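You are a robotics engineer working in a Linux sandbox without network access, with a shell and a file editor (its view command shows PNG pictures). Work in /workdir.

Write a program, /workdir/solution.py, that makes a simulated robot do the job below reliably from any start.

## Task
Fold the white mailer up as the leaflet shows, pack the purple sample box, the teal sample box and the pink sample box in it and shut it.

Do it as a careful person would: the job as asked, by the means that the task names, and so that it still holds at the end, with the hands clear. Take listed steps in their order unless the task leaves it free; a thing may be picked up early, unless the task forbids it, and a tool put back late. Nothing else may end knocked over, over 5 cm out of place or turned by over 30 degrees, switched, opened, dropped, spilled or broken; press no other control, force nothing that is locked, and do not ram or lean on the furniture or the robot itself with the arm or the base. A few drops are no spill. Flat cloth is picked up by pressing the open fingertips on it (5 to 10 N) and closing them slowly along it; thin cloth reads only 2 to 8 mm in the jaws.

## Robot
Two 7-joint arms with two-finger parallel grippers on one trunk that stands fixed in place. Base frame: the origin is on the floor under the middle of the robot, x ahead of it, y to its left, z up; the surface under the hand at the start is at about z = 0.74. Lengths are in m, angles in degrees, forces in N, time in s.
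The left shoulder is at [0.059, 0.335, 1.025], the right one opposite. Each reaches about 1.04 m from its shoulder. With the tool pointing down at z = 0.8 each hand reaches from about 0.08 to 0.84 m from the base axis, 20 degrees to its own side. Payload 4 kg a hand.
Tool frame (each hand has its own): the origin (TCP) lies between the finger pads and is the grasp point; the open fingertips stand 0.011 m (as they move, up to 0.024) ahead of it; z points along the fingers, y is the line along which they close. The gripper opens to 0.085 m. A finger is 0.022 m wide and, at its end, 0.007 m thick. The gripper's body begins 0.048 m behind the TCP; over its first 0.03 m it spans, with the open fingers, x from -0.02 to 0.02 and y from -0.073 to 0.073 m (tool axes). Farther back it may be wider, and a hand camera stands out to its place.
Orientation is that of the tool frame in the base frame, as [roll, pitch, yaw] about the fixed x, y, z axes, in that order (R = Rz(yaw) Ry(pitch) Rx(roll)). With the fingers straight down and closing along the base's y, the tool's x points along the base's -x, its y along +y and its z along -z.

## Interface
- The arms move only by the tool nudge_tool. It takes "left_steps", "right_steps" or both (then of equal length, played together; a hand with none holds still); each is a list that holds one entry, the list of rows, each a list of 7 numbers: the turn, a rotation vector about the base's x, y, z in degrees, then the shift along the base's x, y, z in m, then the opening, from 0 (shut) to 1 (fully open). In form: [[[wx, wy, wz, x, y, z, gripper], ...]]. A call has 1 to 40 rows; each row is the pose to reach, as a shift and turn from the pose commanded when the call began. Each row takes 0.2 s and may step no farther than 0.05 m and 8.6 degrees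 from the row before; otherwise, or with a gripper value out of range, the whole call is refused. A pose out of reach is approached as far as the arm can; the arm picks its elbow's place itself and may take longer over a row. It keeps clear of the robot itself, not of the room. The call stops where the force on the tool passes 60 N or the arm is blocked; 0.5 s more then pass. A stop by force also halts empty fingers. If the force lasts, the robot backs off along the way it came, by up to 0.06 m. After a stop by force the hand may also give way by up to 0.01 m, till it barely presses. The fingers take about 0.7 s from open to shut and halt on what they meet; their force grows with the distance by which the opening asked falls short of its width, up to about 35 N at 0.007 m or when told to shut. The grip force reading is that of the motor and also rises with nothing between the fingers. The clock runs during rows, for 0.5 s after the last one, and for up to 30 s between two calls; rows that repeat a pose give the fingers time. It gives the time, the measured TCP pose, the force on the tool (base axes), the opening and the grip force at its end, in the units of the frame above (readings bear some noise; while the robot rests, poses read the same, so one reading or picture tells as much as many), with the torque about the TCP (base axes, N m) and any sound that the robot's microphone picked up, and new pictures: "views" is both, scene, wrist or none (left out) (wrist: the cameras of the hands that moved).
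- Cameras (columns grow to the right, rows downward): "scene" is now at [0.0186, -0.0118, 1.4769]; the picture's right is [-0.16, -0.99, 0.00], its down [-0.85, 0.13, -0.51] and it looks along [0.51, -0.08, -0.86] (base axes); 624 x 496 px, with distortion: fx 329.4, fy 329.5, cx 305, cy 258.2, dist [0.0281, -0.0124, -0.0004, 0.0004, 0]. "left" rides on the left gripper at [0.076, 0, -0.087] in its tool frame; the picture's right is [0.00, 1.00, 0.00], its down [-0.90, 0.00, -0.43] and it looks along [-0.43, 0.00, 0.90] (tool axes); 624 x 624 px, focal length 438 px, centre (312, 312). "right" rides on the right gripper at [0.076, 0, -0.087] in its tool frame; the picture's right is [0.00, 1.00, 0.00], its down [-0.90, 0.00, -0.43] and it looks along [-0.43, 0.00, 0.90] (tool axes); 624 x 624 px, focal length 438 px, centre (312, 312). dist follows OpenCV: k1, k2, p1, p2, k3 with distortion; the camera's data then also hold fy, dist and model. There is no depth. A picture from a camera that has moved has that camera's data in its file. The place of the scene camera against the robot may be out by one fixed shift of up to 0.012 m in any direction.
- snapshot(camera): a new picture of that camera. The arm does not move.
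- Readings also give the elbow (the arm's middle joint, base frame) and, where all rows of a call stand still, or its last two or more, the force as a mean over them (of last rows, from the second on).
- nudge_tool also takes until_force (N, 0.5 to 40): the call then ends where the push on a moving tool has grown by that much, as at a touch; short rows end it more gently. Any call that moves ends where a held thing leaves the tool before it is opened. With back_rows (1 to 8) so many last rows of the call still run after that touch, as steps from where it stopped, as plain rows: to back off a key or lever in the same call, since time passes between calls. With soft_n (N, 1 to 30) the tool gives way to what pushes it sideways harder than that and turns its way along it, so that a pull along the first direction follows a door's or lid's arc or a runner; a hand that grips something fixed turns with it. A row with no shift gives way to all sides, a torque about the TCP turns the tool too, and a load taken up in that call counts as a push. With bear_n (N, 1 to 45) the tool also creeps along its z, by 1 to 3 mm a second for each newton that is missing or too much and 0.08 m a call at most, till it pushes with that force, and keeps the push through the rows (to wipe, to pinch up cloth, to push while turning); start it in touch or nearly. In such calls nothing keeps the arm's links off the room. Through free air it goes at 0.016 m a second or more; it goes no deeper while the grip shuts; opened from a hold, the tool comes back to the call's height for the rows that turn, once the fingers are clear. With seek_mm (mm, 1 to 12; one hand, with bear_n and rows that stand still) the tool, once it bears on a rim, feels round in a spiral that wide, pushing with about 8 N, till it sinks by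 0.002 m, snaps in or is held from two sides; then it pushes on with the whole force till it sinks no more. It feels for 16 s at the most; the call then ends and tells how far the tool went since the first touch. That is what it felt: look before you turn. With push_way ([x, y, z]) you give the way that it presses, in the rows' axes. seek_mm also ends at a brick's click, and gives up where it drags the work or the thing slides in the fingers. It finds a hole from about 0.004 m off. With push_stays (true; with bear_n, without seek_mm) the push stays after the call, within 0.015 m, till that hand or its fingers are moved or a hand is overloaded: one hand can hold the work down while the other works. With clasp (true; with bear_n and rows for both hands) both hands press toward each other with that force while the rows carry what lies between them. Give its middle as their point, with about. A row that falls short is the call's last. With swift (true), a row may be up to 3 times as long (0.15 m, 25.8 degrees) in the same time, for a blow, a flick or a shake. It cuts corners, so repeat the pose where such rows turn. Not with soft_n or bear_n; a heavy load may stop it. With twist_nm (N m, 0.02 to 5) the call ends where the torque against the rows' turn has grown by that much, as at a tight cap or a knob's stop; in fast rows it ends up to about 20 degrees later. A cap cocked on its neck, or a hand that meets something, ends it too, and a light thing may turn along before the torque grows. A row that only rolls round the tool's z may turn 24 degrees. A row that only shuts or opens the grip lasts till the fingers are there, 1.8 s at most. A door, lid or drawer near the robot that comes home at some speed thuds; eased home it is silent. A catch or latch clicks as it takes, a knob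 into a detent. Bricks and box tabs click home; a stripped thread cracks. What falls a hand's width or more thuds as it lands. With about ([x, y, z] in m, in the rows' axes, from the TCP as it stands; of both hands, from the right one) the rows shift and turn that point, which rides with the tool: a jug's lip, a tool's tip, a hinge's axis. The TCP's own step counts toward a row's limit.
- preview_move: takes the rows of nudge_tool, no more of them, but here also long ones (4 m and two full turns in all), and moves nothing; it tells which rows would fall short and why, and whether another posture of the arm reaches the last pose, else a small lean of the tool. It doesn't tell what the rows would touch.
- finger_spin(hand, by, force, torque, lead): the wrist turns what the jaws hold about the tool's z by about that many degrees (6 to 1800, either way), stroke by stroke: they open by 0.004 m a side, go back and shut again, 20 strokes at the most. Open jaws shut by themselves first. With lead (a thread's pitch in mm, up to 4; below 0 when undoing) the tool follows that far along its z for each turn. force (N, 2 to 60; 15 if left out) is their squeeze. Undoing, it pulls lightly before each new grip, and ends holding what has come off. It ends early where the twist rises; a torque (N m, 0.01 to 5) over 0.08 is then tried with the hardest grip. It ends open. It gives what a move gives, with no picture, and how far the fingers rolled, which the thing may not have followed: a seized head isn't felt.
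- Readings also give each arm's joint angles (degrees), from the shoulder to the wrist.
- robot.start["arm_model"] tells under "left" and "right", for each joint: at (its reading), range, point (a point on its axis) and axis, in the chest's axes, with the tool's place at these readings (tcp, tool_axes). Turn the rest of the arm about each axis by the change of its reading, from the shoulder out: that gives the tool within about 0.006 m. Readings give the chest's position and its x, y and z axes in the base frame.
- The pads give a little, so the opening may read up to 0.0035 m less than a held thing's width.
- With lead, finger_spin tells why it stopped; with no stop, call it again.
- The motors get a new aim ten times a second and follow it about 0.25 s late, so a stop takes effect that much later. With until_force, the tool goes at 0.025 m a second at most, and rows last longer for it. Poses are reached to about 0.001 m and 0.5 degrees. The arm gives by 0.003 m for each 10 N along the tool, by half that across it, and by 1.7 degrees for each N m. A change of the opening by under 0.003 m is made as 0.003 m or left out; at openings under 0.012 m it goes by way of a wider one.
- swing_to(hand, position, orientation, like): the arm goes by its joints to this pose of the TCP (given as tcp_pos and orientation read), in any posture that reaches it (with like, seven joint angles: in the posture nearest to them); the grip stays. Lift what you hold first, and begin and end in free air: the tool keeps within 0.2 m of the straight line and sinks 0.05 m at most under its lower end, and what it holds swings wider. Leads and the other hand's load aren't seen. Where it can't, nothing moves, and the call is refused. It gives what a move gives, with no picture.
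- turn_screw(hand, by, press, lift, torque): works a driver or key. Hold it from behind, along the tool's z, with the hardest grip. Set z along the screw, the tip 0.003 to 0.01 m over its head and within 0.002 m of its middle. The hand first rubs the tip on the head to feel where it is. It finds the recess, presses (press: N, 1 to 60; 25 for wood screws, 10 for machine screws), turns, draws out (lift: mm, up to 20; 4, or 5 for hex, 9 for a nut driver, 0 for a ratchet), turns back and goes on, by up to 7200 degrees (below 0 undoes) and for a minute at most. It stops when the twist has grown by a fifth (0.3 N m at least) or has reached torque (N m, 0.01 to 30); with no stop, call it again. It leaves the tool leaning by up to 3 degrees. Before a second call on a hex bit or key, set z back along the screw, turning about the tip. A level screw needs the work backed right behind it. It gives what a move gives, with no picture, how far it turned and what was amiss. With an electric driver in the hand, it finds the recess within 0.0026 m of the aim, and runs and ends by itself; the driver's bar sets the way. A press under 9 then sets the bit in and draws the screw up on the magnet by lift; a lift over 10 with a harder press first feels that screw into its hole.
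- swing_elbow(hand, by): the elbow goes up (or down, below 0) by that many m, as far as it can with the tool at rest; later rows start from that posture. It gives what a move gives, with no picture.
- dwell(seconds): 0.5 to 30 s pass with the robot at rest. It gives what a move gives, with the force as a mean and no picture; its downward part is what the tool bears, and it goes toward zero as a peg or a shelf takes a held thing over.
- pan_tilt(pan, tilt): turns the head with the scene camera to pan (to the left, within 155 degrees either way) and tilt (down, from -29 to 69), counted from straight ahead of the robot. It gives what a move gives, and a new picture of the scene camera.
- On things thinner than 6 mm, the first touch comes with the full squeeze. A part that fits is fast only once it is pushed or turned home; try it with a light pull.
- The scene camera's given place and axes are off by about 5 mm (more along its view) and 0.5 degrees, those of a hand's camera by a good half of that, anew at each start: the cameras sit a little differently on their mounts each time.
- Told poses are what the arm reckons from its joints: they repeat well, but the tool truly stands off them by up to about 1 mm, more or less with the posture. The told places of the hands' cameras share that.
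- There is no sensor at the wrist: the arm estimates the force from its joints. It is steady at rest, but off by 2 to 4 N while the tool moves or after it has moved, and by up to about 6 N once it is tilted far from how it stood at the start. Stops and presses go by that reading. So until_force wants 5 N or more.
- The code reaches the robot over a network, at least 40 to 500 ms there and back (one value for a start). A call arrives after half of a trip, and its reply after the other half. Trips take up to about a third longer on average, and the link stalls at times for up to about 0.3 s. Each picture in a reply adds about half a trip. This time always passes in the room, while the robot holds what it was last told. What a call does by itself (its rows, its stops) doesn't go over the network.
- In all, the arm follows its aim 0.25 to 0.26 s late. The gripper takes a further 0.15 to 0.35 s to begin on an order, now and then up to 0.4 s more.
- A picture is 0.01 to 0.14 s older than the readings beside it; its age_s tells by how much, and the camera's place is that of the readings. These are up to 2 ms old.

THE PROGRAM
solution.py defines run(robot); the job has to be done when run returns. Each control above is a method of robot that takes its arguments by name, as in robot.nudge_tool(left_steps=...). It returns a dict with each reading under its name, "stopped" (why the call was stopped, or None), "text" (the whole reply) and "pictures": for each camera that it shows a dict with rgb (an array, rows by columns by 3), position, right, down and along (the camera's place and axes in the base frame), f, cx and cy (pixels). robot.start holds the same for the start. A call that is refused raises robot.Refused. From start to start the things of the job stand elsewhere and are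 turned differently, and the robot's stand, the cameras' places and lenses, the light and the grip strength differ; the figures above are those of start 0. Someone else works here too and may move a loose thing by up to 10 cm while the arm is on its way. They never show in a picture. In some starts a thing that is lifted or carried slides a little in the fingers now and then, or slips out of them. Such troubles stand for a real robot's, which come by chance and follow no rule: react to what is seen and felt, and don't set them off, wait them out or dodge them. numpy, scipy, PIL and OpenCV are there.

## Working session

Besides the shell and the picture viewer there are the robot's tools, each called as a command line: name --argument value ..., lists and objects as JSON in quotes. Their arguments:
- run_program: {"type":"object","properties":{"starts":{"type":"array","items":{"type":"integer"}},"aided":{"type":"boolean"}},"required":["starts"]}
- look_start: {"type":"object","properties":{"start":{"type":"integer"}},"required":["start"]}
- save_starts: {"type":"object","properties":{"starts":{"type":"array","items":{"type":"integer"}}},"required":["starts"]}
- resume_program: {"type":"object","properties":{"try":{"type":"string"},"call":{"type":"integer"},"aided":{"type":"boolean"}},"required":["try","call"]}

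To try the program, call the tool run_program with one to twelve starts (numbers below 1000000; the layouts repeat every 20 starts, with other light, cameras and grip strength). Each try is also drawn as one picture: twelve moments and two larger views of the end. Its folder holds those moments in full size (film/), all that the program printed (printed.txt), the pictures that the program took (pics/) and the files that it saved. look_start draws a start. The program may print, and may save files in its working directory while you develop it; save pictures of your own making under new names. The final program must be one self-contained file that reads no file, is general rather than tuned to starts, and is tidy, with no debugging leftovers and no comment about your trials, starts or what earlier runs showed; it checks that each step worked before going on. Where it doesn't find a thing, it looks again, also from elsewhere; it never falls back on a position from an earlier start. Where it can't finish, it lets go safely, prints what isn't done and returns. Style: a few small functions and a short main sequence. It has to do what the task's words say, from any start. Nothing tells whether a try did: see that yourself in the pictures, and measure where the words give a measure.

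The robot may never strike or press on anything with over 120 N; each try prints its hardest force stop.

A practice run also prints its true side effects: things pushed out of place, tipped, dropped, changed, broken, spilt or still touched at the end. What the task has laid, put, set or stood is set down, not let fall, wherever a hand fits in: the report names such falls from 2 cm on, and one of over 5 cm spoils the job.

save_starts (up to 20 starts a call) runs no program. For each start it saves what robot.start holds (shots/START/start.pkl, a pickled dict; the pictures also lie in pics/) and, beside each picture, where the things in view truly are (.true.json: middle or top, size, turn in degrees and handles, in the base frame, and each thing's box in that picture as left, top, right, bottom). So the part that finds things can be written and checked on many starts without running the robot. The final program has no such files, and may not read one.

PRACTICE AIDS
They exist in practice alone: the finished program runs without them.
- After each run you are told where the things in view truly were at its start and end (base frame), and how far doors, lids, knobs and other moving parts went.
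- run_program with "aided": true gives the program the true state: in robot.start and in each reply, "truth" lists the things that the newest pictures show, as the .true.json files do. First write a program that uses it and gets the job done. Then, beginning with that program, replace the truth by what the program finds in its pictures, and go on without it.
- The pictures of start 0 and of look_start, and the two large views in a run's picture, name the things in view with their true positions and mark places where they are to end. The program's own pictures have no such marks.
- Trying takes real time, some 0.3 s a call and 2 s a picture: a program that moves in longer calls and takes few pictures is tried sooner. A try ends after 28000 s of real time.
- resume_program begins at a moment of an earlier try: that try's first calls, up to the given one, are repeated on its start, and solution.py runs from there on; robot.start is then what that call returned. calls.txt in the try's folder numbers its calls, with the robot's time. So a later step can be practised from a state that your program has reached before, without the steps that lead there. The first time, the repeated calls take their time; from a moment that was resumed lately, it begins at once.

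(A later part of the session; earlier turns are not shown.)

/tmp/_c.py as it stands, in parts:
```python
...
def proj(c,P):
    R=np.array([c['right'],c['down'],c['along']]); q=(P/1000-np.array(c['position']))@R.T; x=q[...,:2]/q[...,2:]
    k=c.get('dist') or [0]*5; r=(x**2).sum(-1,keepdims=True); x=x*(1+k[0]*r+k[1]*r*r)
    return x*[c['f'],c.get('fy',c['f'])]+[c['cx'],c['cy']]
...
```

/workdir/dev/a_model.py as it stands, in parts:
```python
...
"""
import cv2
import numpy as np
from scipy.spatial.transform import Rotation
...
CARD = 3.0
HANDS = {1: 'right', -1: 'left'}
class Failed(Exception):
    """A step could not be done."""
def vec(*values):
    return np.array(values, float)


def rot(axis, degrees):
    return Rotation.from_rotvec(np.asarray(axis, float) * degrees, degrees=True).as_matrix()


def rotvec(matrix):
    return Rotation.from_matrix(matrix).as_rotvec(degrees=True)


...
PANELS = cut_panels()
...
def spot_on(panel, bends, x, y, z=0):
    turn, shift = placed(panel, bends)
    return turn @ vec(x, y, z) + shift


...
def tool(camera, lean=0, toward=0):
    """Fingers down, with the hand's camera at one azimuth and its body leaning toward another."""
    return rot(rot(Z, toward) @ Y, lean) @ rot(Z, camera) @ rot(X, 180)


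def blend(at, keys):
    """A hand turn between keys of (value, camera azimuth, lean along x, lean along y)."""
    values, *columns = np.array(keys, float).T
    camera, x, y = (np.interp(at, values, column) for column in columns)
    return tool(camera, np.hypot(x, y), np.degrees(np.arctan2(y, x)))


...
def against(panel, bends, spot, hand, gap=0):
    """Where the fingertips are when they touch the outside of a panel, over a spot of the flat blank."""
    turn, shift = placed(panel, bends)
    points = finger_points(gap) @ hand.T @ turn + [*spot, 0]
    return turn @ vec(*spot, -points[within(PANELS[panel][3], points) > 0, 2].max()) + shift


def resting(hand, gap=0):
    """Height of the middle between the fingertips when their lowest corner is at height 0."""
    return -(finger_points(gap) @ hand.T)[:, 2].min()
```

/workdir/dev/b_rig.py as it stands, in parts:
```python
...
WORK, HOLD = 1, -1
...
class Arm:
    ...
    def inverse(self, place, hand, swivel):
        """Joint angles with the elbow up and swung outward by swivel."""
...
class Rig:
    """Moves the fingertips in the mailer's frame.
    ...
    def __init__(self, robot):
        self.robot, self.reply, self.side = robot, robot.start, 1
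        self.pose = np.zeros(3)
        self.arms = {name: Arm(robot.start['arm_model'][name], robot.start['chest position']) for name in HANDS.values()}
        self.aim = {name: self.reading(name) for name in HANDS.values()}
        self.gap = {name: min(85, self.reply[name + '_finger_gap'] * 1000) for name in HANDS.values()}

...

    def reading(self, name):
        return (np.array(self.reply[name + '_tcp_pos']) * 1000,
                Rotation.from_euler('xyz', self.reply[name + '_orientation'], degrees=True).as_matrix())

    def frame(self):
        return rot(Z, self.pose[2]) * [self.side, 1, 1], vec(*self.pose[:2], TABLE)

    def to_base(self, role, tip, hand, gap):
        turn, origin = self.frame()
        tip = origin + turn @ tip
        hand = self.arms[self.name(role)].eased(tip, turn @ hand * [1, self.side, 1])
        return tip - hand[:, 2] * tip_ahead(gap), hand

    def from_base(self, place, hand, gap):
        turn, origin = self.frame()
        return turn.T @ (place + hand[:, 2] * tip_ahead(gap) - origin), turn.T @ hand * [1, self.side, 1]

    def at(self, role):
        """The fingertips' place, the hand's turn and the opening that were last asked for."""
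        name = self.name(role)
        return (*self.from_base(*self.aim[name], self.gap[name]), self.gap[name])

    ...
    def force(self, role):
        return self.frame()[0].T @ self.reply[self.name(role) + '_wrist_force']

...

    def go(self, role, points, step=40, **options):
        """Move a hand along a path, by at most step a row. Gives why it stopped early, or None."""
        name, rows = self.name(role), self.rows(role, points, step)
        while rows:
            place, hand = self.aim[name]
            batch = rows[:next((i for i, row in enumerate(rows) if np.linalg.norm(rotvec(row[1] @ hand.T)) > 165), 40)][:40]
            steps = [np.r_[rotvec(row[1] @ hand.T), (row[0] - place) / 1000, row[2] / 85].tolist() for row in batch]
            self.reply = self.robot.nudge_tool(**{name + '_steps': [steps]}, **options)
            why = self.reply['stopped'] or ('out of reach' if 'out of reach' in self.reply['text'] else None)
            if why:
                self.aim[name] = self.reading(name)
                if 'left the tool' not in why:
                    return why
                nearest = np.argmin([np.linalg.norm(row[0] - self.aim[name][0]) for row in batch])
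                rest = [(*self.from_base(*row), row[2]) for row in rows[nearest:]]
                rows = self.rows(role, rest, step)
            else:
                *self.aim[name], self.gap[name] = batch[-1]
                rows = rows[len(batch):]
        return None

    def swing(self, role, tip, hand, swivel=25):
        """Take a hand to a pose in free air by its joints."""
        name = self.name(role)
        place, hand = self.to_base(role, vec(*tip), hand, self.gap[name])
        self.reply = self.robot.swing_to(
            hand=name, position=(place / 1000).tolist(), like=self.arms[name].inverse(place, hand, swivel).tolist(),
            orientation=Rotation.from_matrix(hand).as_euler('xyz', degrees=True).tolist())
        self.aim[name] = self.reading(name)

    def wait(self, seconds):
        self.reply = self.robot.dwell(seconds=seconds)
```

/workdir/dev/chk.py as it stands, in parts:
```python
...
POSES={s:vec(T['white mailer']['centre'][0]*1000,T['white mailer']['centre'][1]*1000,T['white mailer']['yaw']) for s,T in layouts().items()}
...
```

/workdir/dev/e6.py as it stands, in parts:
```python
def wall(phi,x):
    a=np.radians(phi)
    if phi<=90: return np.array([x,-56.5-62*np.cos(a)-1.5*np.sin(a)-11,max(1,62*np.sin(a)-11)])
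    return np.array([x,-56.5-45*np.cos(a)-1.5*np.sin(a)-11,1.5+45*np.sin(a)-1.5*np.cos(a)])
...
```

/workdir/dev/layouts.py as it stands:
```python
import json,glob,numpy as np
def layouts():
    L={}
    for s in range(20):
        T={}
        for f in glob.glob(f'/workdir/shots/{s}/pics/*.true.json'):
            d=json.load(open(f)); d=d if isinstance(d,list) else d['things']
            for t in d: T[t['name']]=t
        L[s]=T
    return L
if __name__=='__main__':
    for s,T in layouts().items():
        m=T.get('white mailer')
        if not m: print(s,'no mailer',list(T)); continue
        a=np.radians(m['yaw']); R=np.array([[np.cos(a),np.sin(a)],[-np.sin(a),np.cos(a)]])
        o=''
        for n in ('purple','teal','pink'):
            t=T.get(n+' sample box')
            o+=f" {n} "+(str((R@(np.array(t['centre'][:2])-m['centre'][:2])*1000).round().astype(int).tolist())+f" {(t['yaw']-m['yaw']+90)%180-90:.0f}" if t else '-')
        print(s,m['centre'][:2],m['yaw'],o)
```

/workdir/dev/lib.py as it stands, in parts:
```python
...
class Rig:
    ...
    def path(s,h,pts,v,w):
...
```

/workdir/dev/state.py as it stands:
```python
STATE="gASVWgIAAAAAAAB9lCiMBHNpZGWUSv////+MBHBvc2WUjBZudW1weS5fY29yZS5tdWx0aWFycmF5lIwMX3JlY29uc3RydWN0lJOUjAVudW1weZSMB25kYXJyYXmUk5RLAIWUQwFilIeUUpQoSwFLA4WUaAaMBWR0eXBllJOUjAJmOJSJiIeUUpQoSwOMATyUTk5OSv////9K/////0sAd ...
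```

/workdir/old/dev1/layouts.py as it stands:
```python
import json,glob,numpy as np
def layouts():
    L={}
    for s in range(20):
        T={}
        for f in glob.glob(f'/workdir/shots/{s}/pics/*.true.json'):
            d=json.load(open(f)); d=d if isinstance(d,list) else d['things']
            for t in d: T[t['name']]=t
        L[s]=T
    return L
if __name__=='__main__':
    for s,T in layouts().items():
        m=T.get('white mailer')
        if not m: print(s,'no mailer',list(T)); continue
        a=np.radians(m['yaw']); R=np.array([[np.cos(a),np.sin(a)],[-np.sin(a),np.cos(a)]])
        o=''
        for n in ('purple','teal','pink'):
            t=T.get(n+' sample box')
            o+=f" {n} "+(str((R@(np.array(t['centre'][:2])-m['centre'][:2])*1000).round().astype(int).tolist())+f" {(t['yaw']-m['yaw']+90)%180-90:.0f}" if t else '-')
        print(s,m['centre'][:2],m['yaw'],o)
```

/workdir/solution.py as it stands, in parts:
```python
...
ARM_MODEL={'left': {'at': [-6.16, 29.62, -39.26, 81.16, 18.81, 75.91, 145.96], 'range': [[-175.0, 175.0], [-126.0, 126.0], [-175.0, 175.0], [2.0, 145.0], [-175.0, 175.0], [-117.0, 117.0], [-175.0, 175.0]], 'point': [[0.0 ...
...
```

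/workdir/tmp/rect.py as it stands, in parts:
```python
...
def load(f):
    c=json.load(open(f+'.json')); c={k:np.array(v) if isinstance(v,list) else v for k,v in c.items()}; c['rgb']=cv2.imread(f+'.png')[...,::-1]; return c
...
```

View /workdir/tmp/m.png

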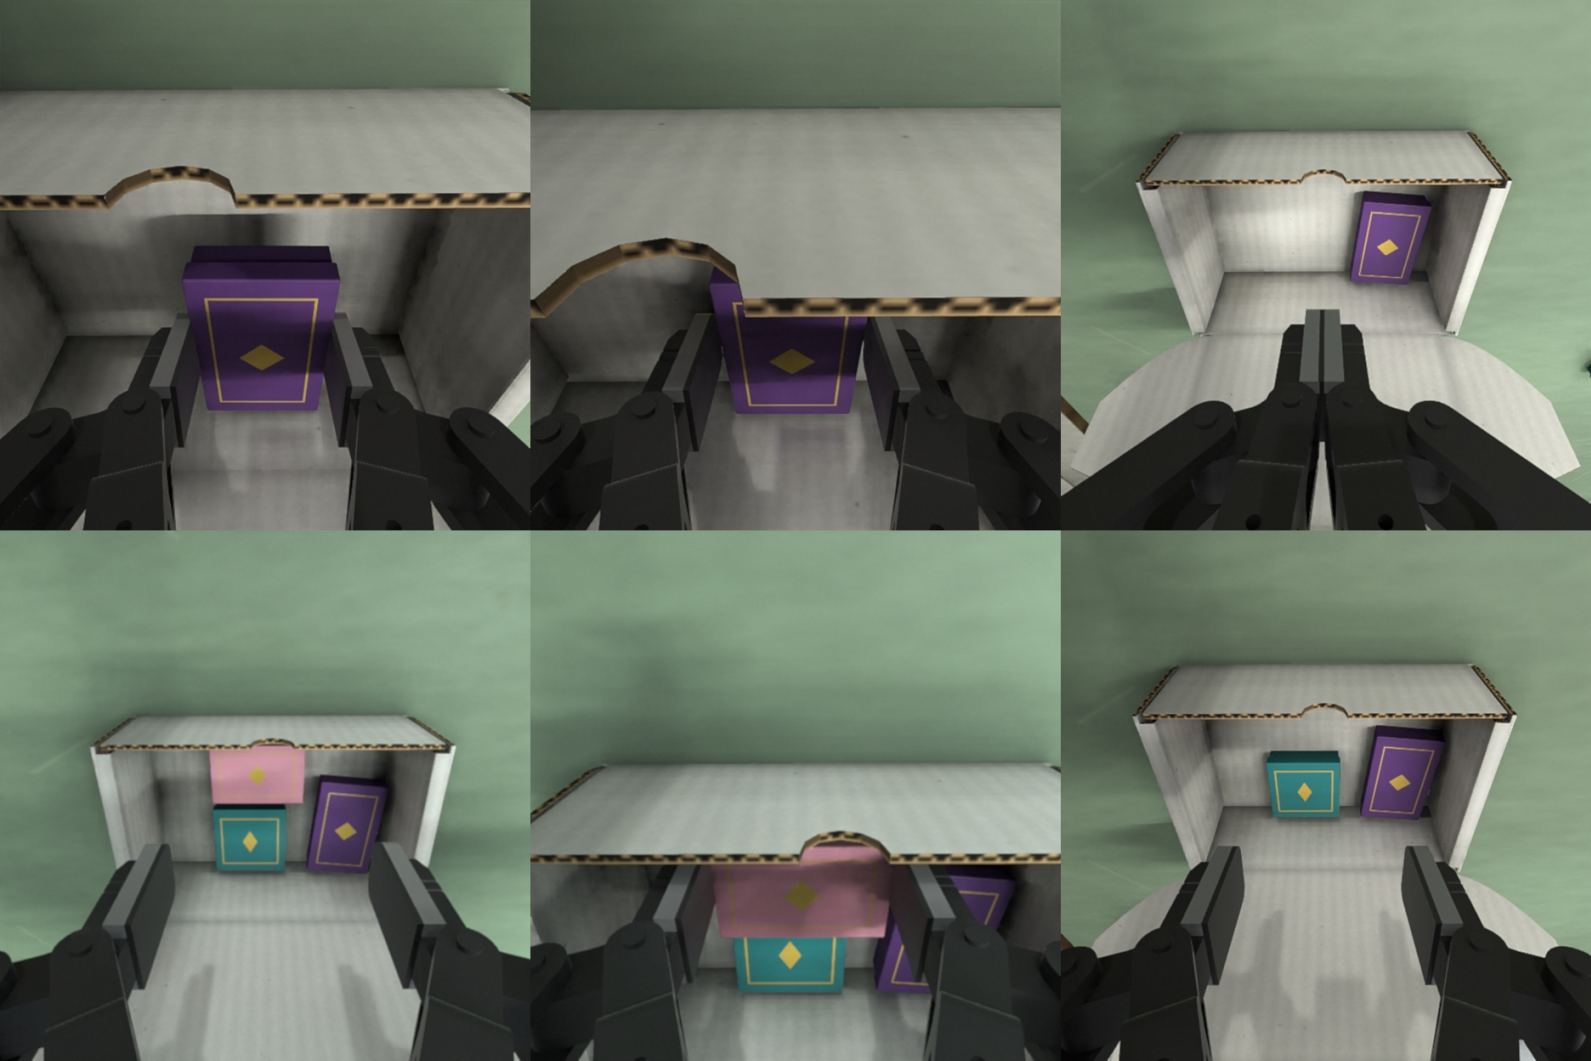

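```bash
cd /workdir; dev/py <<'EOF'
from chk import *
import pickle,cv2
sys.path.insert(0,'/workdir/tmp'); from rect import proj
ims=[]
for s,p in POSES.items():
    c=pickle.load(open(f'shots/{s}/start.pkl','rb'))['pictures']['scene']
    xs,ys=np.meshgrid(np.arange(-360,360,2.5),np.arange(400,-200,-2.5)); P=np.stack([xs,ys,0*xs],-1)@rot(Z,p[2]).T+[*p[:2],740]
    uv=proj(c,P/1000).astype(np.float32); im=cv2.remap(c['rgb'],uv[...,0],uv[...,1],cv2.INTER_LINEAR)
    for x in(-238,-196,-150,150,196,238): cv2.circle(im,(int((x+360)/2.5),160),2,(255,0,0),-1)
    cv2.putText(im,str(s),(5,25),0,.8,(255,0,0),2); ims.append(im)
cv2.imwrite('tmp/m2.png',np.vstack([np.hstack(ims[i:i+5]) for i in range(0,20,5)])[...,::-1])
EOF
```

```text
(no output)
```

View /workdir/tmp/m2.png

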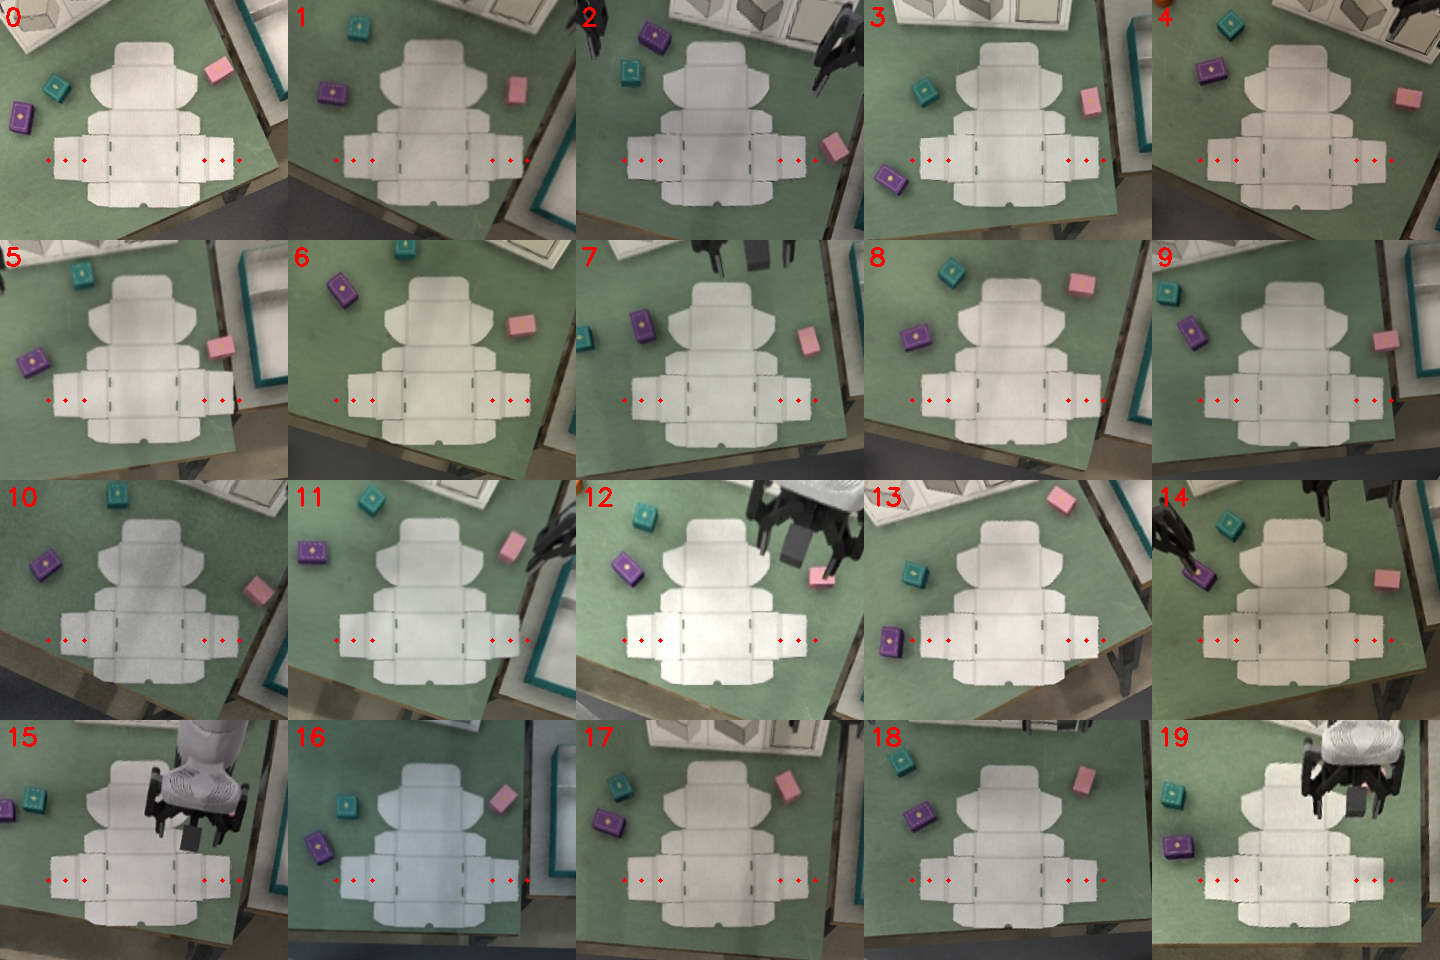

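```bash
cd /workdir; mkdir -p dev/old; cp dev/a_model.py dev/b_rig.py dev/c_steps.py dev/d_close.py dev/x_dev.py dev/old/
python3 - <<'EOF'
s=open('dev/b_rig.py').read()
i=s.index("    def go(self")
s=s[:i]+'''    def go(self, role, points, step=40, **options):
        """Move a hand along a path, by at most step a row."""
        name, rows = self.name(role), self.rows(role, points, step)
        while rows:
            place, hand = self.aim[name]
            batch = list(takewhile(lambda row: np.linalg.norm(rotvec(row[1] @ hand.T)) < 165, rows[:40]))
            steps = [np.r_[rotvec(row[1] @ hand.T), (row[0] - place) / 1000, row[2] / 85].tolist() for row in batch]
            self.note(self.robot.nudge_tool(**{name + '_steps': [steps]}, **options))
            *self.aim[name], self.gap[name] = batch[-1]
            why, rest = self.reply['stopped'], rows[len(batch):]
            if why or 'out of reach' in self.reply['text']:
                self.aim[name] = self.reading(name)
                if why and 'left the tool' in why:
                    rest = rows[np.argmin([np.linalg.norm(row[0] - self.aim[name][0]) for row in batch]):]
                elif why and 'until_force' in options:
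                    return
                elif why:
                    raise Failed(why)
                rest = self.rows(role, [(*self.from_base(*row), row[2]) for row in rest], step)
            rows = rest

    def swing(self, role, tip, hand):
        """Take a hand to a pose in free air by its joints."""
        name = self.name(role)
        place, hand = self.to_base(role, vec(*tip), hand, self.gap[name])
        self.note(self.robot.swing_to(
            hand=name, position=(place / 1000).tolist(), like=self.arms[name].inverse(place, hand, 25).tolist(),
            orientation=Rotation.from_matrix(hand).as_euler('xyz', degrees=True).tolist()))
        self.aim[name] = self.reading(name)

    def wait(self, seconds):
        self.note(self.robot.dwell(seconds=seconds))

    def note(self, reply):
        self.reply = reply
        self.clicks += reply['text'].count('click')
'''
s=s.replace("        self.pose = np.zeros(3)\n","        self.pose, self.bends, self.clicks = np.zeros(3), dict.fromkeys(PANELS, 0), 0\n")
s=s.replace('''    def reading(self, name):''','''    def real(self, panel):
        """The true name of a panel of the mirrored mailer."""
        first, _, rest = panel.partition(' ')
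        return f'{self.name(WORK if first == "right" else HOLD)} {rest}' if rest else panel

    def bend(self, panel):
        return self.bends[self.real(panel)]

    def opening(self, role):
        return self.reply[self.name(role) + '_finger_gap'] * 1000

    def reading(self, name):''')
open('dev/b_rig.py','w').write(s)
s=open('dev/a_model.py').read()
s=s.replace("import cv2\n","from itertools import takewhile\n\nimport cv2\n")
open('dev/a_model.py','w').write(s)
EOF
cat > dev/c_steps.py <<'EOF'


# ---------------------------------------------------------------- moves that the steps share

def park(g, role, hand=tool(90), gap=0):
    """Take a hand up and out to its side, and turn it for its next step without winding up the wrist."""
    tip, turn, _ = g.at(role)
    home = vec(role * 230, -10, 180)
    rise = [[*tip[:2], max(tip[2] + 20, 100)]] if tip[2] < 150 else []
    unwind = [(home, tool(90))] if turn[:, 0] @ hand[:, 0] < 0 else []
    g.go(role, rise + [home] + unwind + [(home, hand, gap)])


def ready(g, hand, holder):
    for role in sorted((WORK, HOLD), key=lambda role: -g.at(role)[0][2]):
        park(g, role, hand if role == WORK else holder)


def pin(g, x, y, hand, gap, depth):
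    """Press the card down on the table with the holding hand."""
    down = vec(x, y, CARD + resting(hand, gap))
    g.go(HOLD, [(down + 110 * Z, hand, gap), down + 7 * Z])
    g.go(HOLD, [down - depth * Z], step=6)
    truth(g,'pinned')


def until(g, done, step, **expected):
    """Repeat a step till a look at the mailer shows that it has worked."""
    for _ in range(4):
        if done():
            return
        try:
            step(g)
        except Failed as why:
            print(f'{step.__name__} was cut short: {why}')
        look(g, {g.real(panel.replace('_', ' ')): bend for panel, bend in expected.items()}); mark(g,step.__name__+str(g.side))
    if not done():
        raise Failed(f'{step.__name__} did not work')


# ---------------------------------------------------------------- folding

def pry(g, panel, edge, hand):
    """Take a flat panel up to 60 degrees with the side of the shut fingers.

    A hard push on its edge lifts it by friction and cracks the crease. It springs back half of the way, and the
    fingers then get under it.
    """
    def beside(bend, off):
        return spot_on(panel, {panel: bend}, *edge) + vec(*PANELS[panel][2], 0) * (11 + off)
    g.go(WORK, [beside(0, 7) + 80 * Z, beside(0, 7) + 8 * Z])
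    if g.bend(panel) < 18:
        g.go(WORK, [beside(0, 7), beside(0, -9)], step=5); show(g,'pushed',(1,-1))
        g.go(WORK, [beside(bend, -9) for bend in range(3, 64, 3)]); show(g,'63')
        g.go(WORK, [beside(63, 42), beside(0, 10) + 3 * Z])
    g.go(WORK, [beside(bend, 0) - 17 * Z for bend in range(20, 61, 4)], step=8)


def raise_front(g):
    hand, holder = tool(90), tool(0, 40, 180)
    ready(g, hand, holder)
    pin(g, -12, 64, holder, 85, 19)
    pry(g, 'front', (30, -119), hand)
    arc = [against('front', {'front': bend}, (np.interp(bend, [65, 90], [30, 42]), np.interp(bend, [110, 150], [-104, -100])), hand)
           for bend in range(65, 146, 8)]
    g.go(WORK, arc)
    g.wait(5); show(g,'over')
    g.go(WORK, arc[:0:-1] + [[42, -100, 90]])


def lift_back(g):
    """Swing the back wall and the lid up by friction on the side edge of the tuck flap."""
    hand, holder = tool(0, 8, 270), tool(285)
    def beside(bend, off):
        return spot_on('tuck', {'back': bend}, 85 + off, 243) + Z * (resting(hand) - np.interp(bend, [0, 8, 70], [2.5, 1, 5]))
    ready(g, hand, holder)
    pin(g, -10, -15, holder, 85, 20)
    g.go(WORK, [beside(0, 7) + 80 * Z, beside(0, 7) + 8 * Z])
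    g.go(WORK, [beside(0, 7), beside(0, -12)], step=4); show(g,'pushed',(1,-1))
    g.go(WORK, [beside(bend, -12) for bend in [*np.arange(0.5, 8.1, 0.5), *range(9, 20, 2), *range(20, 91, 3)]]); show(g,'90')
    g.go(WORK, [beside(bend, -12) for bend in range(85, 54, -5)] + [beside(55, 50), [200, 100, 160]])


def hold_side(g):
    holder = tool(180, 10, 180)
    ready(g, tool(0), holder)
    pin(g, -186, 8, holder, 70, 12)


def push_back(g, end=144, seconds=5):
    """Reach behind the tuck flap and swing the back wall forward with it."""
    def behind(bend):
        hand = blend(bend, [(45, 10, 45, 3), (100, 20, 12, 14)])
        return against('tuck', {'back': bend}, (50, 245), hand), hand
    start = round(g.bend('back')) - 14
    hold_side(g)
    tip, hand = behind(start)
    g.go(WORK, [(tip + vec(130, 0, 40), hand), tip + 80 * X] + [behind(bend) for bend in np.linspace(start, end, 19)])
    g.wait(seconds); show(g,'over'); truth(g)
    g.go(WORK, [behind(bend) for bend in np.linspace(end, 62, 11)] + [behind(62)[0] + 130 * X])


def right_back(g):
    push_back(g, 98, 1)


EARS = {'right back ear': ((127, 69), [(0, 0, 38, 13), (60, 0, 40, 8), (90, 10, 34, -8), (125, 20, 14, -19)]),
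        'right front ear': ((123, -69), [(0, 0, 36, -5), (60, 0, 26, 0), (110, 15, 14, 5), (145, 20, 10, 10)])}


def behind_ear(ear, bend):
    spot, keys = EARS[ear]
    hand = blend(bend, keys)
    tip = against(ear, {'front': 86, 'back': 86, ear: bend}, spot, hand)
    return vec(*tip[:2], CARD + 3 + resting(hand)), hand


def fold_ears(g):
    hold_side(g)
    for ear in EARS:
        if g.bend(ear) < 76:
            tip, hand = behind_ear(ear, -15)
            g.go(WORK, [(tip + vec(70, 0, 90), hand), tip + vec(35, 0, 15), tip])
            g.go(WORK, [behind_ear(ear, bend) for bend in range(-8, 153, 8)])
            g.wait(4); show(g,ear); truth(g)
            g.go(WORK, [behind_ear(ear, bend) for bend in (140, 130, 120)] + [behind_ear(ear, 120)[0] + 70 * Z, [200, 0, 130]])


def hold_floor(g):
    holder = tool(180, 10, 180)
    ready(g, tool(0), holder)
    pin(g, -45, -10, holder, 0, 19)


def raise_side(g):
    hold_floor(g)
    pry(g, 'right inner', (220, -12), tool(0))
    arc = [against('right inner', {'right outer': bend, 'right top': 10, 'right inner': 52}, (203, -12), tool(0))
           for bend in range(2, 95, 4)]
    g.go(WORK, arc)
    g.wait(3)
    g.go(WORK, arc[:7:-2] + [[190, -12, 110]])


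def on_inner_wall(outer, top, inner, x):
    return spot_on('right inner', {'right outer': outer, 'right top': top, 'right inner': inner}, x, -12)


def on_ridge(top):
    return on_inner_wall(90, top, min(45, 90 - top), 170) + vec(10 - top / 30, 0, -3 - top / 7)


def reach_ridge(g):
    """Push the side wall upright close to its ridge, and bear lightly on that."""
    def behind(outer):
        hand = blend(outer, [(45, 0, 20, 0), (90, 0, 0, 0)])
        return on_inner_wall(outer, 6, 34, 170) + 11 * hand[:, 0], hand
    tip, hand = behind(38)
    g.go(WORK, [(tip + vec(35, 0, 30), hand)] + [behind(outer) for outer in (*range(38, 87, 6), 90)])
    g.go(WORK, [on_ridge(top) for top in (10, 20, 28)], step=3); show(g,'ridge')


def square_ends(g):
    """Hold both end walls upright: the open fingers press on the far ears and draw them together."""
    hand = tool(180)
    g.go(HOLD, [[*g.at(HOLD)[0][:2], 110], ([-88, 0, 100], hand, 85), [-88, 0, 75]])
    g.go(HOLD, [[-88, 0, 60]], step=4)
    g.go(HOLD, [([-88, 0, 60 - 0.9 * i], hand, 85 - 6 * i) for i in range(1, 5)]); show(g,'closed',(HOLD,)); truth(g)


def flatten_ridge(g):
    g.go(WORK, [on_ridge(top) for top in range(40, 91, 10)], step=3)
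    g.wait(4); show(g,'flat'); truth(g)
    g.go(WORK, [[82, -12, 70], [110, -12, 95], [140, -12, 125]], step=15)


def rolling(roll):
    """One finger rides on the inner wall, while the other one closes in on the outer wall."""
    hand = blend(roll, [(118, 90, 20, -20), (160, 90, 0, -20)])
    across = hand[:, 1] * np.sign(hand[0, 1])
    outer = np.interp(roll, [75, 85, 95, 105, 118], [42, 52, 70, 82, 90])
    top = np.interp(roll, [75, 145, 180], [45, 82, 68])
    inner = on_inner_wall(outer, top, roll - top, 199) + Z * resting(hand) + X * np.interp(roll, [85, 105], [5, 0])
    gap = min(80, (90 + np.interp(roll, [95, 105, 118, 135], [45, 22, 5, 0]) - inner[0]) / across[0])
    return inner + across * gap / 2, hand, gap


def pinch_wall(g):
    """Pinch the double wall till its tabs have slid along the floor to their slots."""
    tip, hand, _ = rolling(180)
    for _ in range(4):
        g.go(WORK, [(tip, hand, 0)]); show(g,'shut')
        shut = g.opening(WORK)
        g.go(WORK, [(tip, hand, 16)])
        if shut < 11.5:
            break
    g.go(WORK, [(tip, hand, 45)]); truth(g,'open')
    g.go(WORK, [tip + 60 * Z], step=20)


def seat_tabs(g):
    g.go(WORK, [([82, -10, 85], tool(60, 5, 270), 0), [82, -10, 70]])
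    g.go(WORK, [[82, -10, 52]], step=4); show(g,'seated')
    g.go(WORK, [[82, -10, 100]])


def roll_side(g):
    g.clicks = 0
    hold_floor(g)
    if g.bend('right outer') < 80:
        reach_ridge(g)
        if g.bend('left outer') < 80:
            square_ends(g)
        flatten_ridge(g)
        tip, hand, gap = rolling(72)
        g.go(WORK, [(tip + vec(10, 0, 40), hand, gap)] + [rolling(roll) for roll in range(72, 181, 3)])
    else:
        tip, hand, _ = rolling(180)
        g.go(WORK, [(tip + 70 * Z, hand, 55), tip + 12 * Z])
    pinch_wall(g)
    seat_tabs(g)


def nearer_side(g, x, y):
    """The side whose hand has the shorter way to this spot on its own side of the mailer."""
    def way(side):
        return np.linalg.norm(g.pose[:2] + rot(Z, g.pose[2])[:2, :2] @ (side * x, y) - g.arms[HANDS[side]].points[1, :2])
    return min(HANDS, key=way)


def fold_tray(g):
    g.side = -nearer_side(g, 40, -120)
    until(g, lambda: g.bend('front') > 64, raise_front, front=77)
    g.side = near = nearer_side(g, 250, 245)
    until(g, lambda: g.bend('back') > 25, lift_back, back=46)
    until(g, lambda: g.bend('back') > 64, push_back, back=77)
    for g.side in (-near, near):
        until(g, lambda: min(map(g.bend, EARS)) > 76, fold_ears, right_back_ear=86, right_front_ear=86, back=66, front=75)
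    until(g, lambda: g.bend('back') > 72, right_back, back=77)
    for g.side in (1, -1):
        until(g, lambda: g.bend('right outer') > 40, raise_side, right_outer=50, right_inner=29)
        g.clicks = 0
        until(g, lambda: g.clicks and g.bend('right outer') > 84, roll_side, right_outer=90, right_top=93, right_inner=86,
              front=89, back=88, right_front_ear=90, right_back_ear=90)
EOF
cat > dev/d_close.py <<'EOF'


# ---------------------------------------------------------------- packing

THICK = 17
SAMPLES = {  # size along the tray's x and y, landing place and height, grip ahead of the middle, lean of the hand
    'purple': ((45, 70), (-15, 16, 0.5), 0, 15),
    'teal': ((50, 50), (19, 26, 6), 5, 15),
    'pink': ((60, 40), (11, -24, 1), 8, 0),
}
GRIP = 6


def grips(name, middle, yaw):
    """The ways to take a sample: the fingertips' place and the hand's turn."""
    size, _, ahead, lean = SAMPLES[name]
    for turn in range(0, 360, 90 if size[0] == size[1] else 180):
        camera = yaw + turn + 270
        yield vec(*middle[:2], GRIP) + ahead * rot(Z, camera) @ X, tool(camera, lean, camera)


def awkwardness(g, tip, hand):
    """A grip is better if it is within reach, leaves the wrist unwound and keeps off the lid and the leaflet."""
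    place, eased = g.to_base(WORK, tip, hand, 0)
    tilt = np.linalg.norm(rotvec(g.from_base(place, eased, 0)[1] @ hand.T))
    wound = abs(g.arms[g.name(WORK)].inverse(place, eased, 25)[6])
    body = tip + [(100, 0, -113), (100, 0, -150), (-57, 0, -113), (0, 73, -70), (0, -73, -70), (80, 0, -190)] @ hand.T
    room = np.linalg.norm(np.maximum(abs(body) - (135, 62, 235), 0), axis=1).min()
    return tilt + max(0, wound - 150) + max(0, 45 - room) + 4 * eased[0, 0]


def pack(g, name):
    size, target, ahead, lean = SAMPLES[name]
    g.side = 1
    g.side = 1 if find_sample(g, name)[0][0] > 0 else -1
    ready(g, tool(90), tool(90))
    middle, yaw = find_sample(g, name)
    tip, hand = min(grips(name, middle, yaw), key=lambda grip: awkwardness(g, *grip))
    print(name, middle, round(yaw), [round(awkwardness(g,*q)) for q in grips(name, middle, yaw)])
    g.swing(WORK, [*tip[:2], 180], hand); joints(g)
    for height in (150, 60):
        g.go(WORK, [(tip + height * Z, hand, 85)]); record(g,f'{name}{height}',[g.name(WORK)])
        middle, yaw = find_sample(g, name)
        tip, hand = max(grips(name, middle, yaw), key=lambda grip: grip[1][:, 0] @ hand[:, 0])
    g.go(WORK, [(tip + 60 * Z, hand, min(85, size[0] + 30)), tip + 15 * Z])
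    g.go(WORK, [tip], step=8)
    g.go(WORK, [(tip, hand, size[0] - 10)], step=8); show(g,'gripped'); record(g,name+'gripped',[g.name(WORK)])
    g.go(WORK, [tip + 30 * Z, tip + 150 * Z]); show(g,'lifted')
    hand = tool(270, lean, 270)
    tip = vec(target[0] * g.side, target[1] - ahead, CARD + GRIP + target[2])
    g.swing(WORK, [210, -40, 150], hand); joints(g)
    g.go(WORK, [[tip[0], -40, 120]]); show(g,'carried'); record(g,name+'carried',[g.name(WORK)])
    g.go(WORK, [tip + vec(0, -8, 85), tip + vec(0, -3, 25)])
    g.go(WORK, [tip], step=5); show(g,'down')
    g.go(WORK, [(tip, hand, size[0] + 4)])
    if name == 'purple':
        g.go(WORK, [tip + 22 * Z, (vec(22 * g.side, tip[1], 35), hand, 0), [22 * g.side, tip[1], 15.5]], step=10)
        g.go(WORK, [[-11 * g.side, tip[1], 15.5]], step=4)
        g.go(WORK, [[-3 * g.side, tip[1], 18]])
    g.go(WORK, [g.at(WORK)[0] + vec(0, -6, 60), [0, -30, 150]]); record(g,name+'placed',[g.name(WORK)])
    g.go(WORK, [([100, -30, 200], tool(235))])
    look(g, {}); inside(g); mark(g,name)


# ---------------------------------------------------------------- shutting

def steady(g, hand):
    """Keep the tray from sliding: the holding hand bears on the far ridge, clear of the lid's way."""
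    holder = tool(180, 25, 180)
    ready(g, hand, holder)
    g.go(HOLD, [([-110, -20, 110], holder, 40), [-93, -20, 72]])
    g.go(HOLD, [[-93, -20, 47]], step=6); show(g,'steady',(HOLD,))


def behind_wing(bend):
    hand = blend(bend, [(0, 0, 18, 0), (60, 0, 20, -3), (110, 10, 14, -14), (160, 20, 5, -30)])
    bends = {'back': 89, 'lid': 10 * np.cos(np.radians(bend)), 'right wing': bend}
    return against('right wing', bends, (121, 172), hand), hand


def fold_wing(g):
    tip, hand = behind_wing(-25)
    steady(g, hand)
    g.go(WORK, [tip + vec(70, 0, 50), tip + 35 * X, tip] + [behind_wing(bend) for bend in range(-15, 166, 9)])
    g.wait(4)
    g.go(WORK, [behind_wing(bend) for bend in range(160, 109, -10)] + [behind_wing(110)[0] - 25 * Y, [110, -50, 150]])


def on_flap(lid, tuck, spot):
    """The fingertips bear on the tuck flap: on its edge while it points up, else with a corner on its face."""
    bends = {'back': 90, 'lid': lid, 'tuck': tuck}
    if lid + tuck < 90:
        return spot_on('tuck', bends, 0, 288) + 3 * Y
    return spot_on('tuck', bends, 0, spot) - 11 * Y


def crease_flap(g):
    """Bow the upright lid forward by the flap's edge, and press along the lid till the flap buckles over."""
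    steady(g, tool(90))
    top = on_flap(g.bend('back') + g.bend('lid') - 90, g.bend('tuck'), 274)
    g.go(WORK, [[200, 40, 270], top + 35 * Z, top + 6 * Z])
    g.go(WORK, [top - 4 * Z], step=3); show(g,'edge')
    path = [(4, 2, 4), (8, 5, 4), (9, 15, 4), (10, 25, 4), (11, 40, 2), (12, 60, 2), (12, 76, 2), (12, 88, 2), (10, 106, 2)]
    g.go(WORK, [on_flap(lid, tuck, 274) - depth * Z for lid, tuck, depth in path if tuck > g.bend('tuck')], step=4)
    g.wait(4)
    g.go(WORK, [on_flap(10, tuck, 274) for tuck in (95, 80)] + [[0, -20, 245]], step=10)


def on_lid(lid):
    return against('lid', {'back': 90, 'lid': lid}, (0, np.interp(lid, [20, 80], [212, 208])), tool(90))


def crease_lid(g):
    steady(g, tool(90))
    arc = [on_lid(lid) for lid in np.linspace(g.bend('lid') - 12, 86, 20)]
    g.go(WORK, [[200, 40, 250], [*arc[0][:2], 245]] + arc)
    g.wait(4); show(g,'lid down')
    g.go(WORK, [on_lid(lid) for lid in range(80, 44, -5)] + [on_lid(45) + 35 * Z])


def tuck_in(g):
    """Push the flap back under the lid till its edge is past the front wall, and draw it down behind that."""
    steady(g, tool(90))
    first = on_flap(g.bend('lid'), g.bend('tuck'), 268)
    path = [(60, 72), (60, 85), (58, 98), (55, 106), (54, 114), (59, 114), (65, 113), (70, 108)]
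    g.go(WORK, [first + vec(120, 0, 65), first + 45 * Z, first + 5 * Z])
    g.go(WORK, [first] + [on_flap(*bends, 268) for bends in path], step=5); show(g,'in')
    g.go(WORK, [g.at(WORK)[0] + vec(0, -15, 3), [0, -80, 160]], step=10)


def press_lid(g):
    ready(g, tool(90), tool(90))
    g.go(WORK, [[0, -20, 170], on_lid(60) + 10 * Z])
    g.go(WORK, [on_lid(lid) for lid in range(60, 91, 5)] + [on_lid(90) - 4 * Z], step=5)
    g.wait(4); show(g,'pressed')
    g.go(WORK, [on_lid(90) + 60 * Z])


def shut(g):
    for g.side in (-1, 1):
        until(g, lambda: g.bend('right wing') > 89, fold_wing, right_wing=97)
    g.side = nearer_side(g, 0, 0)
    until(g, lambda: g.bend('tuck') > 50, crease_flap, tuck=61, lid=4)
    until(g, lambda: g.bend('lid') > 42, crease_lid, lid=50)
    until(g, lambda: g.bend('tuck') > 85, tuck_in, lid=72, tuck=101)
    until(g, lambda: g.bend('lid') > 87, press_lid, lid=91, tuck=89)
EOF
cat > dev/x_dev.py <<'EOF'

# ---- development aids
import pickle,base64
np.set_printoptions(precision=1,suppress=True,linewidth=200)
TN={'front wall':'front','back wall':'back','tuck flap':'tuck'}
def tname(n):
    n=n[13:]; return TN.get(n,n.replace(' wall top',' top').replace(' wall','').replace('lid wing','wing'))
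def abbr(n): return ''.join(w[0] for w in n.split()).upper() if ' ' in n else n
THINGS={}; VERBOSE=False
def parse(T):
    B={tname(n):t['now'] for n,t in T.items() if n.startswith('white mailer ') and 'now' in t}
    m=T.get('white mailer'); new=None
    if m:
        for n,t in T.items():
            if n.endswith(' ear') and n.split()[-2] not in B:
                a=np.array(t['axis']); a=a*np.sign(a[2]) if abs(a[2])>.3 else None
                if a is not None: B[n.split()[-2]]=np.degrees(np.arctan2(a[2],a@rot(Z,m['yaw'])[:,1]*(1 if 'back' in n else -1)))
        new=vec(m['centre'][0]*1000,m['centre'][1]*1000,m['yaw'])
    P=[(np.array(T['white mailer '+n]['pivot'][:2])*1000,q) for n,q in (('left outer wall',(-88.3,0)),('right outer wall',(88.3,0)),('front wall',(0,-56.5)),('back wall',(0,56.4))) if 'white mailer '+n in T]
    ax=[np.degrees(np.arctan2(*(np.array(T['white mailer '+n]['axis'][:2])[::-1])))+d for n,d in (('left outer wall',-90),('right outer wall',90),('front wall',180),('back wall',0)) if 'white mailer '+n in T]
    if m:
        P+=[(new[:2].copy(),(0,0))]
        if ax: new[2]+=np.clip(np.mean([(a-new[2]+180)%360-180 for a in ax]),-.5,.5)*0.6
    elif ax: new=vec(0,0,np.mean([(a+270)%360-360+90 for a in ax])-0)
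    if new is not None: new[:2]=np.mean([p-rot(Z,new[2])[:2,:2]@q for p,q in P],0)
    return new,B
def tell(g,tag,new,B,T):
    old=g.__dict__.setdefault('told',{}); m=T.get('white mailer',{})
    print('  T',tag,new,f"t{m.get('tilt')}" if m.get('tilt') else '',' '.join(f"{abbr(n)}={v:.0f}" for n,v in sorted(B.items()) if abs(v-old.get(n,0))>1.5)); old.update({n:v for n,v in B.items() if abs(v-old.get(n,0))>1.5})
def truth(g,tag=''):
    if not VERBOSE: return
    T={t['name']:t for t in g.robot.snapshot(camera='scene').get('truth') or []}
    if T: tell(g,tag,*parse(T),T)
def record(g,tag,cams,extra=None):
    T={}; P={}
    for c in cams:
        r=g.robot.snapshot(camera=c); P[c]=dict(r['pictures'][c]); P[c]['rgb']=cv2.imencode('.png',np.ascontiguousarray(P[c]['rgb']))[1]
        T.update({t['name']:t for t in r.get('truth') or []})
    THINGS.update(T)
    pickle.dump(dict(tag=tag,pictures=P,truth=T,pose=g.pose,bends=dict(g.bends),side=g.side,extra=extra,hands={h:g.reading(h) for h in HANDS.values()}),open(f'rec_{g.robot.n:04d}.pkl','wb'))
    return T
def look(g,expected,camera=235):
    for role in sorted((WORK, HOLD), key=lambda role: -role): 
        if role==HOLD or g.at(role)[0][2]<190: park(g,role)
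    g.go(WORK,[[*g.at(WORK)[0][:2],270],([25,0,300],tool(camera),85)])
    T=record(g,'look',['scene',g.name(WORK)],expected); new,B=parse(T); tell(g,f"look {g.reply['clock']:.0f}s",new,B,T)
    g.bends.update(expected); g.bends.update(B)
    if new is not None: g.pose=new
def find_sample(g, name):
    t=THINGS[name+' sample box']
    turn, origin = g.frame()
    long = turn.T @ rot(Z, t['yaw'])[:,0]
    size = SAMPLES[name][0]
    return turn.T @ (np.array(t['centre'])*1000 - origin), np.degrees(np.arctan2(long[1], long[0])) + (90 if size[1] > size[0] else 0)
def inside(g):
    o=''
    for n in SAMPLES:
        t=THINGS.get(n+' sample box')
        if t:
            q=rot(Z,-g.pose[2])@(np.array(t['centre'])*1000-vec(*g.pose[:2],740))
            if abs(q[0])<100 and abs(q[1])<70: o+=f" {n} {q} {round((t['yaw']-g.pose[2]+90)%180-90)} t{t['tilt']}"
    print('  IN',o)
def show(g,tag='',roles=(WORK,)):
    print(f"   [{g.reply['clock']:.0f}] {tag}",*[f"{g.name(r)[0].upper()} e{g.tip(r)-g.at(r)[0]} F{g.force(r)} g{g.opening(r):.0f}" for r in roles])
def joints(g): print('   q',np.round(g.reply[g.name(WORK)+'_joint angles']).astype(int))
class Loud:
    def __init__(s,r): s.r=r; s.start=r.start; s.Refused=r.Refused; s.n=0
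    def __getattr__(s,k):
        def f(**a):
            r=getattr(s.r,k)(**a); s.n+=1
            extra=[l for l in r['text'].split('\n') if l.strip() and not l.startswith(('clock','left_','right_','chest','head','left joints','right joints','left joint','right joint')) and 'swing' not in l[:12]]
            if extra and k not in('snapshot','preview_move'): print(f'   ! {s.n} {k}',' | '.join(extra).replace('; the commanded pose is now the measured one','')[:230])
            return r
        return f
def rig(robot):
    resumed='arm_model' not in robot.start or robot.start['clock']>0
    if 'arm_model' not in robot.start: robot.start['arm_model']=ARM_MODEL
    g=Rig(Loud(robot))
    if resumed and STATE:
        d=pickle.loads(base64.b64decode(STATE)); g.robot.n=d.pop('n'); THINGS.update(d.pop('things',{})); g.__dict__.update(d)
    return g
def mark(g,tag):
    d={k:v for k,v in g.__dict__.items() if k not in('robot','reply','arms')}; d['n']=g.robot.n; d['things']={k:v for k,v in THINGS.items() if 'sample' in k}
    open('states.txt','a').write(f"{tag} {g.robot.n} {base64.b64encode(pickle.dumps(d)).decode()}\n")
    print(f'## {tag} {g.robot.n}')
EOF
grep '^ARM_MODEL' dev/old/x_dev.py >> dev/x_dev.py
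cat > dev/e.py <<'EOF'
def survey(g):
    g.pose=vec(400,0,-90)
    for role in (WORK,HOLD):
        tip,hand,gap=g.at(role); g.go(role,[[*tip[:2],max(tip[2],290)]])
    for role in (WORK,HOLD): g.swing(role,[role*300,-10,300],tool(90))
    T=record(g,'first',['scene']); g.pose=parse(T)[0]
    for g.side in (1,-1):
        look(g,{},55); g.go(WORK,[([25,0,300],tool(145))]); look(g,{}); park(g,WORK)
def run(robot):
    g=rig(robot)
    try:
        survey(g); mark(g,'survey')
        fold_tray(g)
        for name in SAMPLES: pack(g,name)
        shut(g); print('DONE')
    except (Failed,robot.Refused) as why: print('NOT DONE',why)
    ready(g,tool(90),tool(90))
    print('\n'*3+'.'*3000)
EOF
echo 'STATE=""' > dev/state.py; dev/mk dev/e.py
```

```text
(no output)
```

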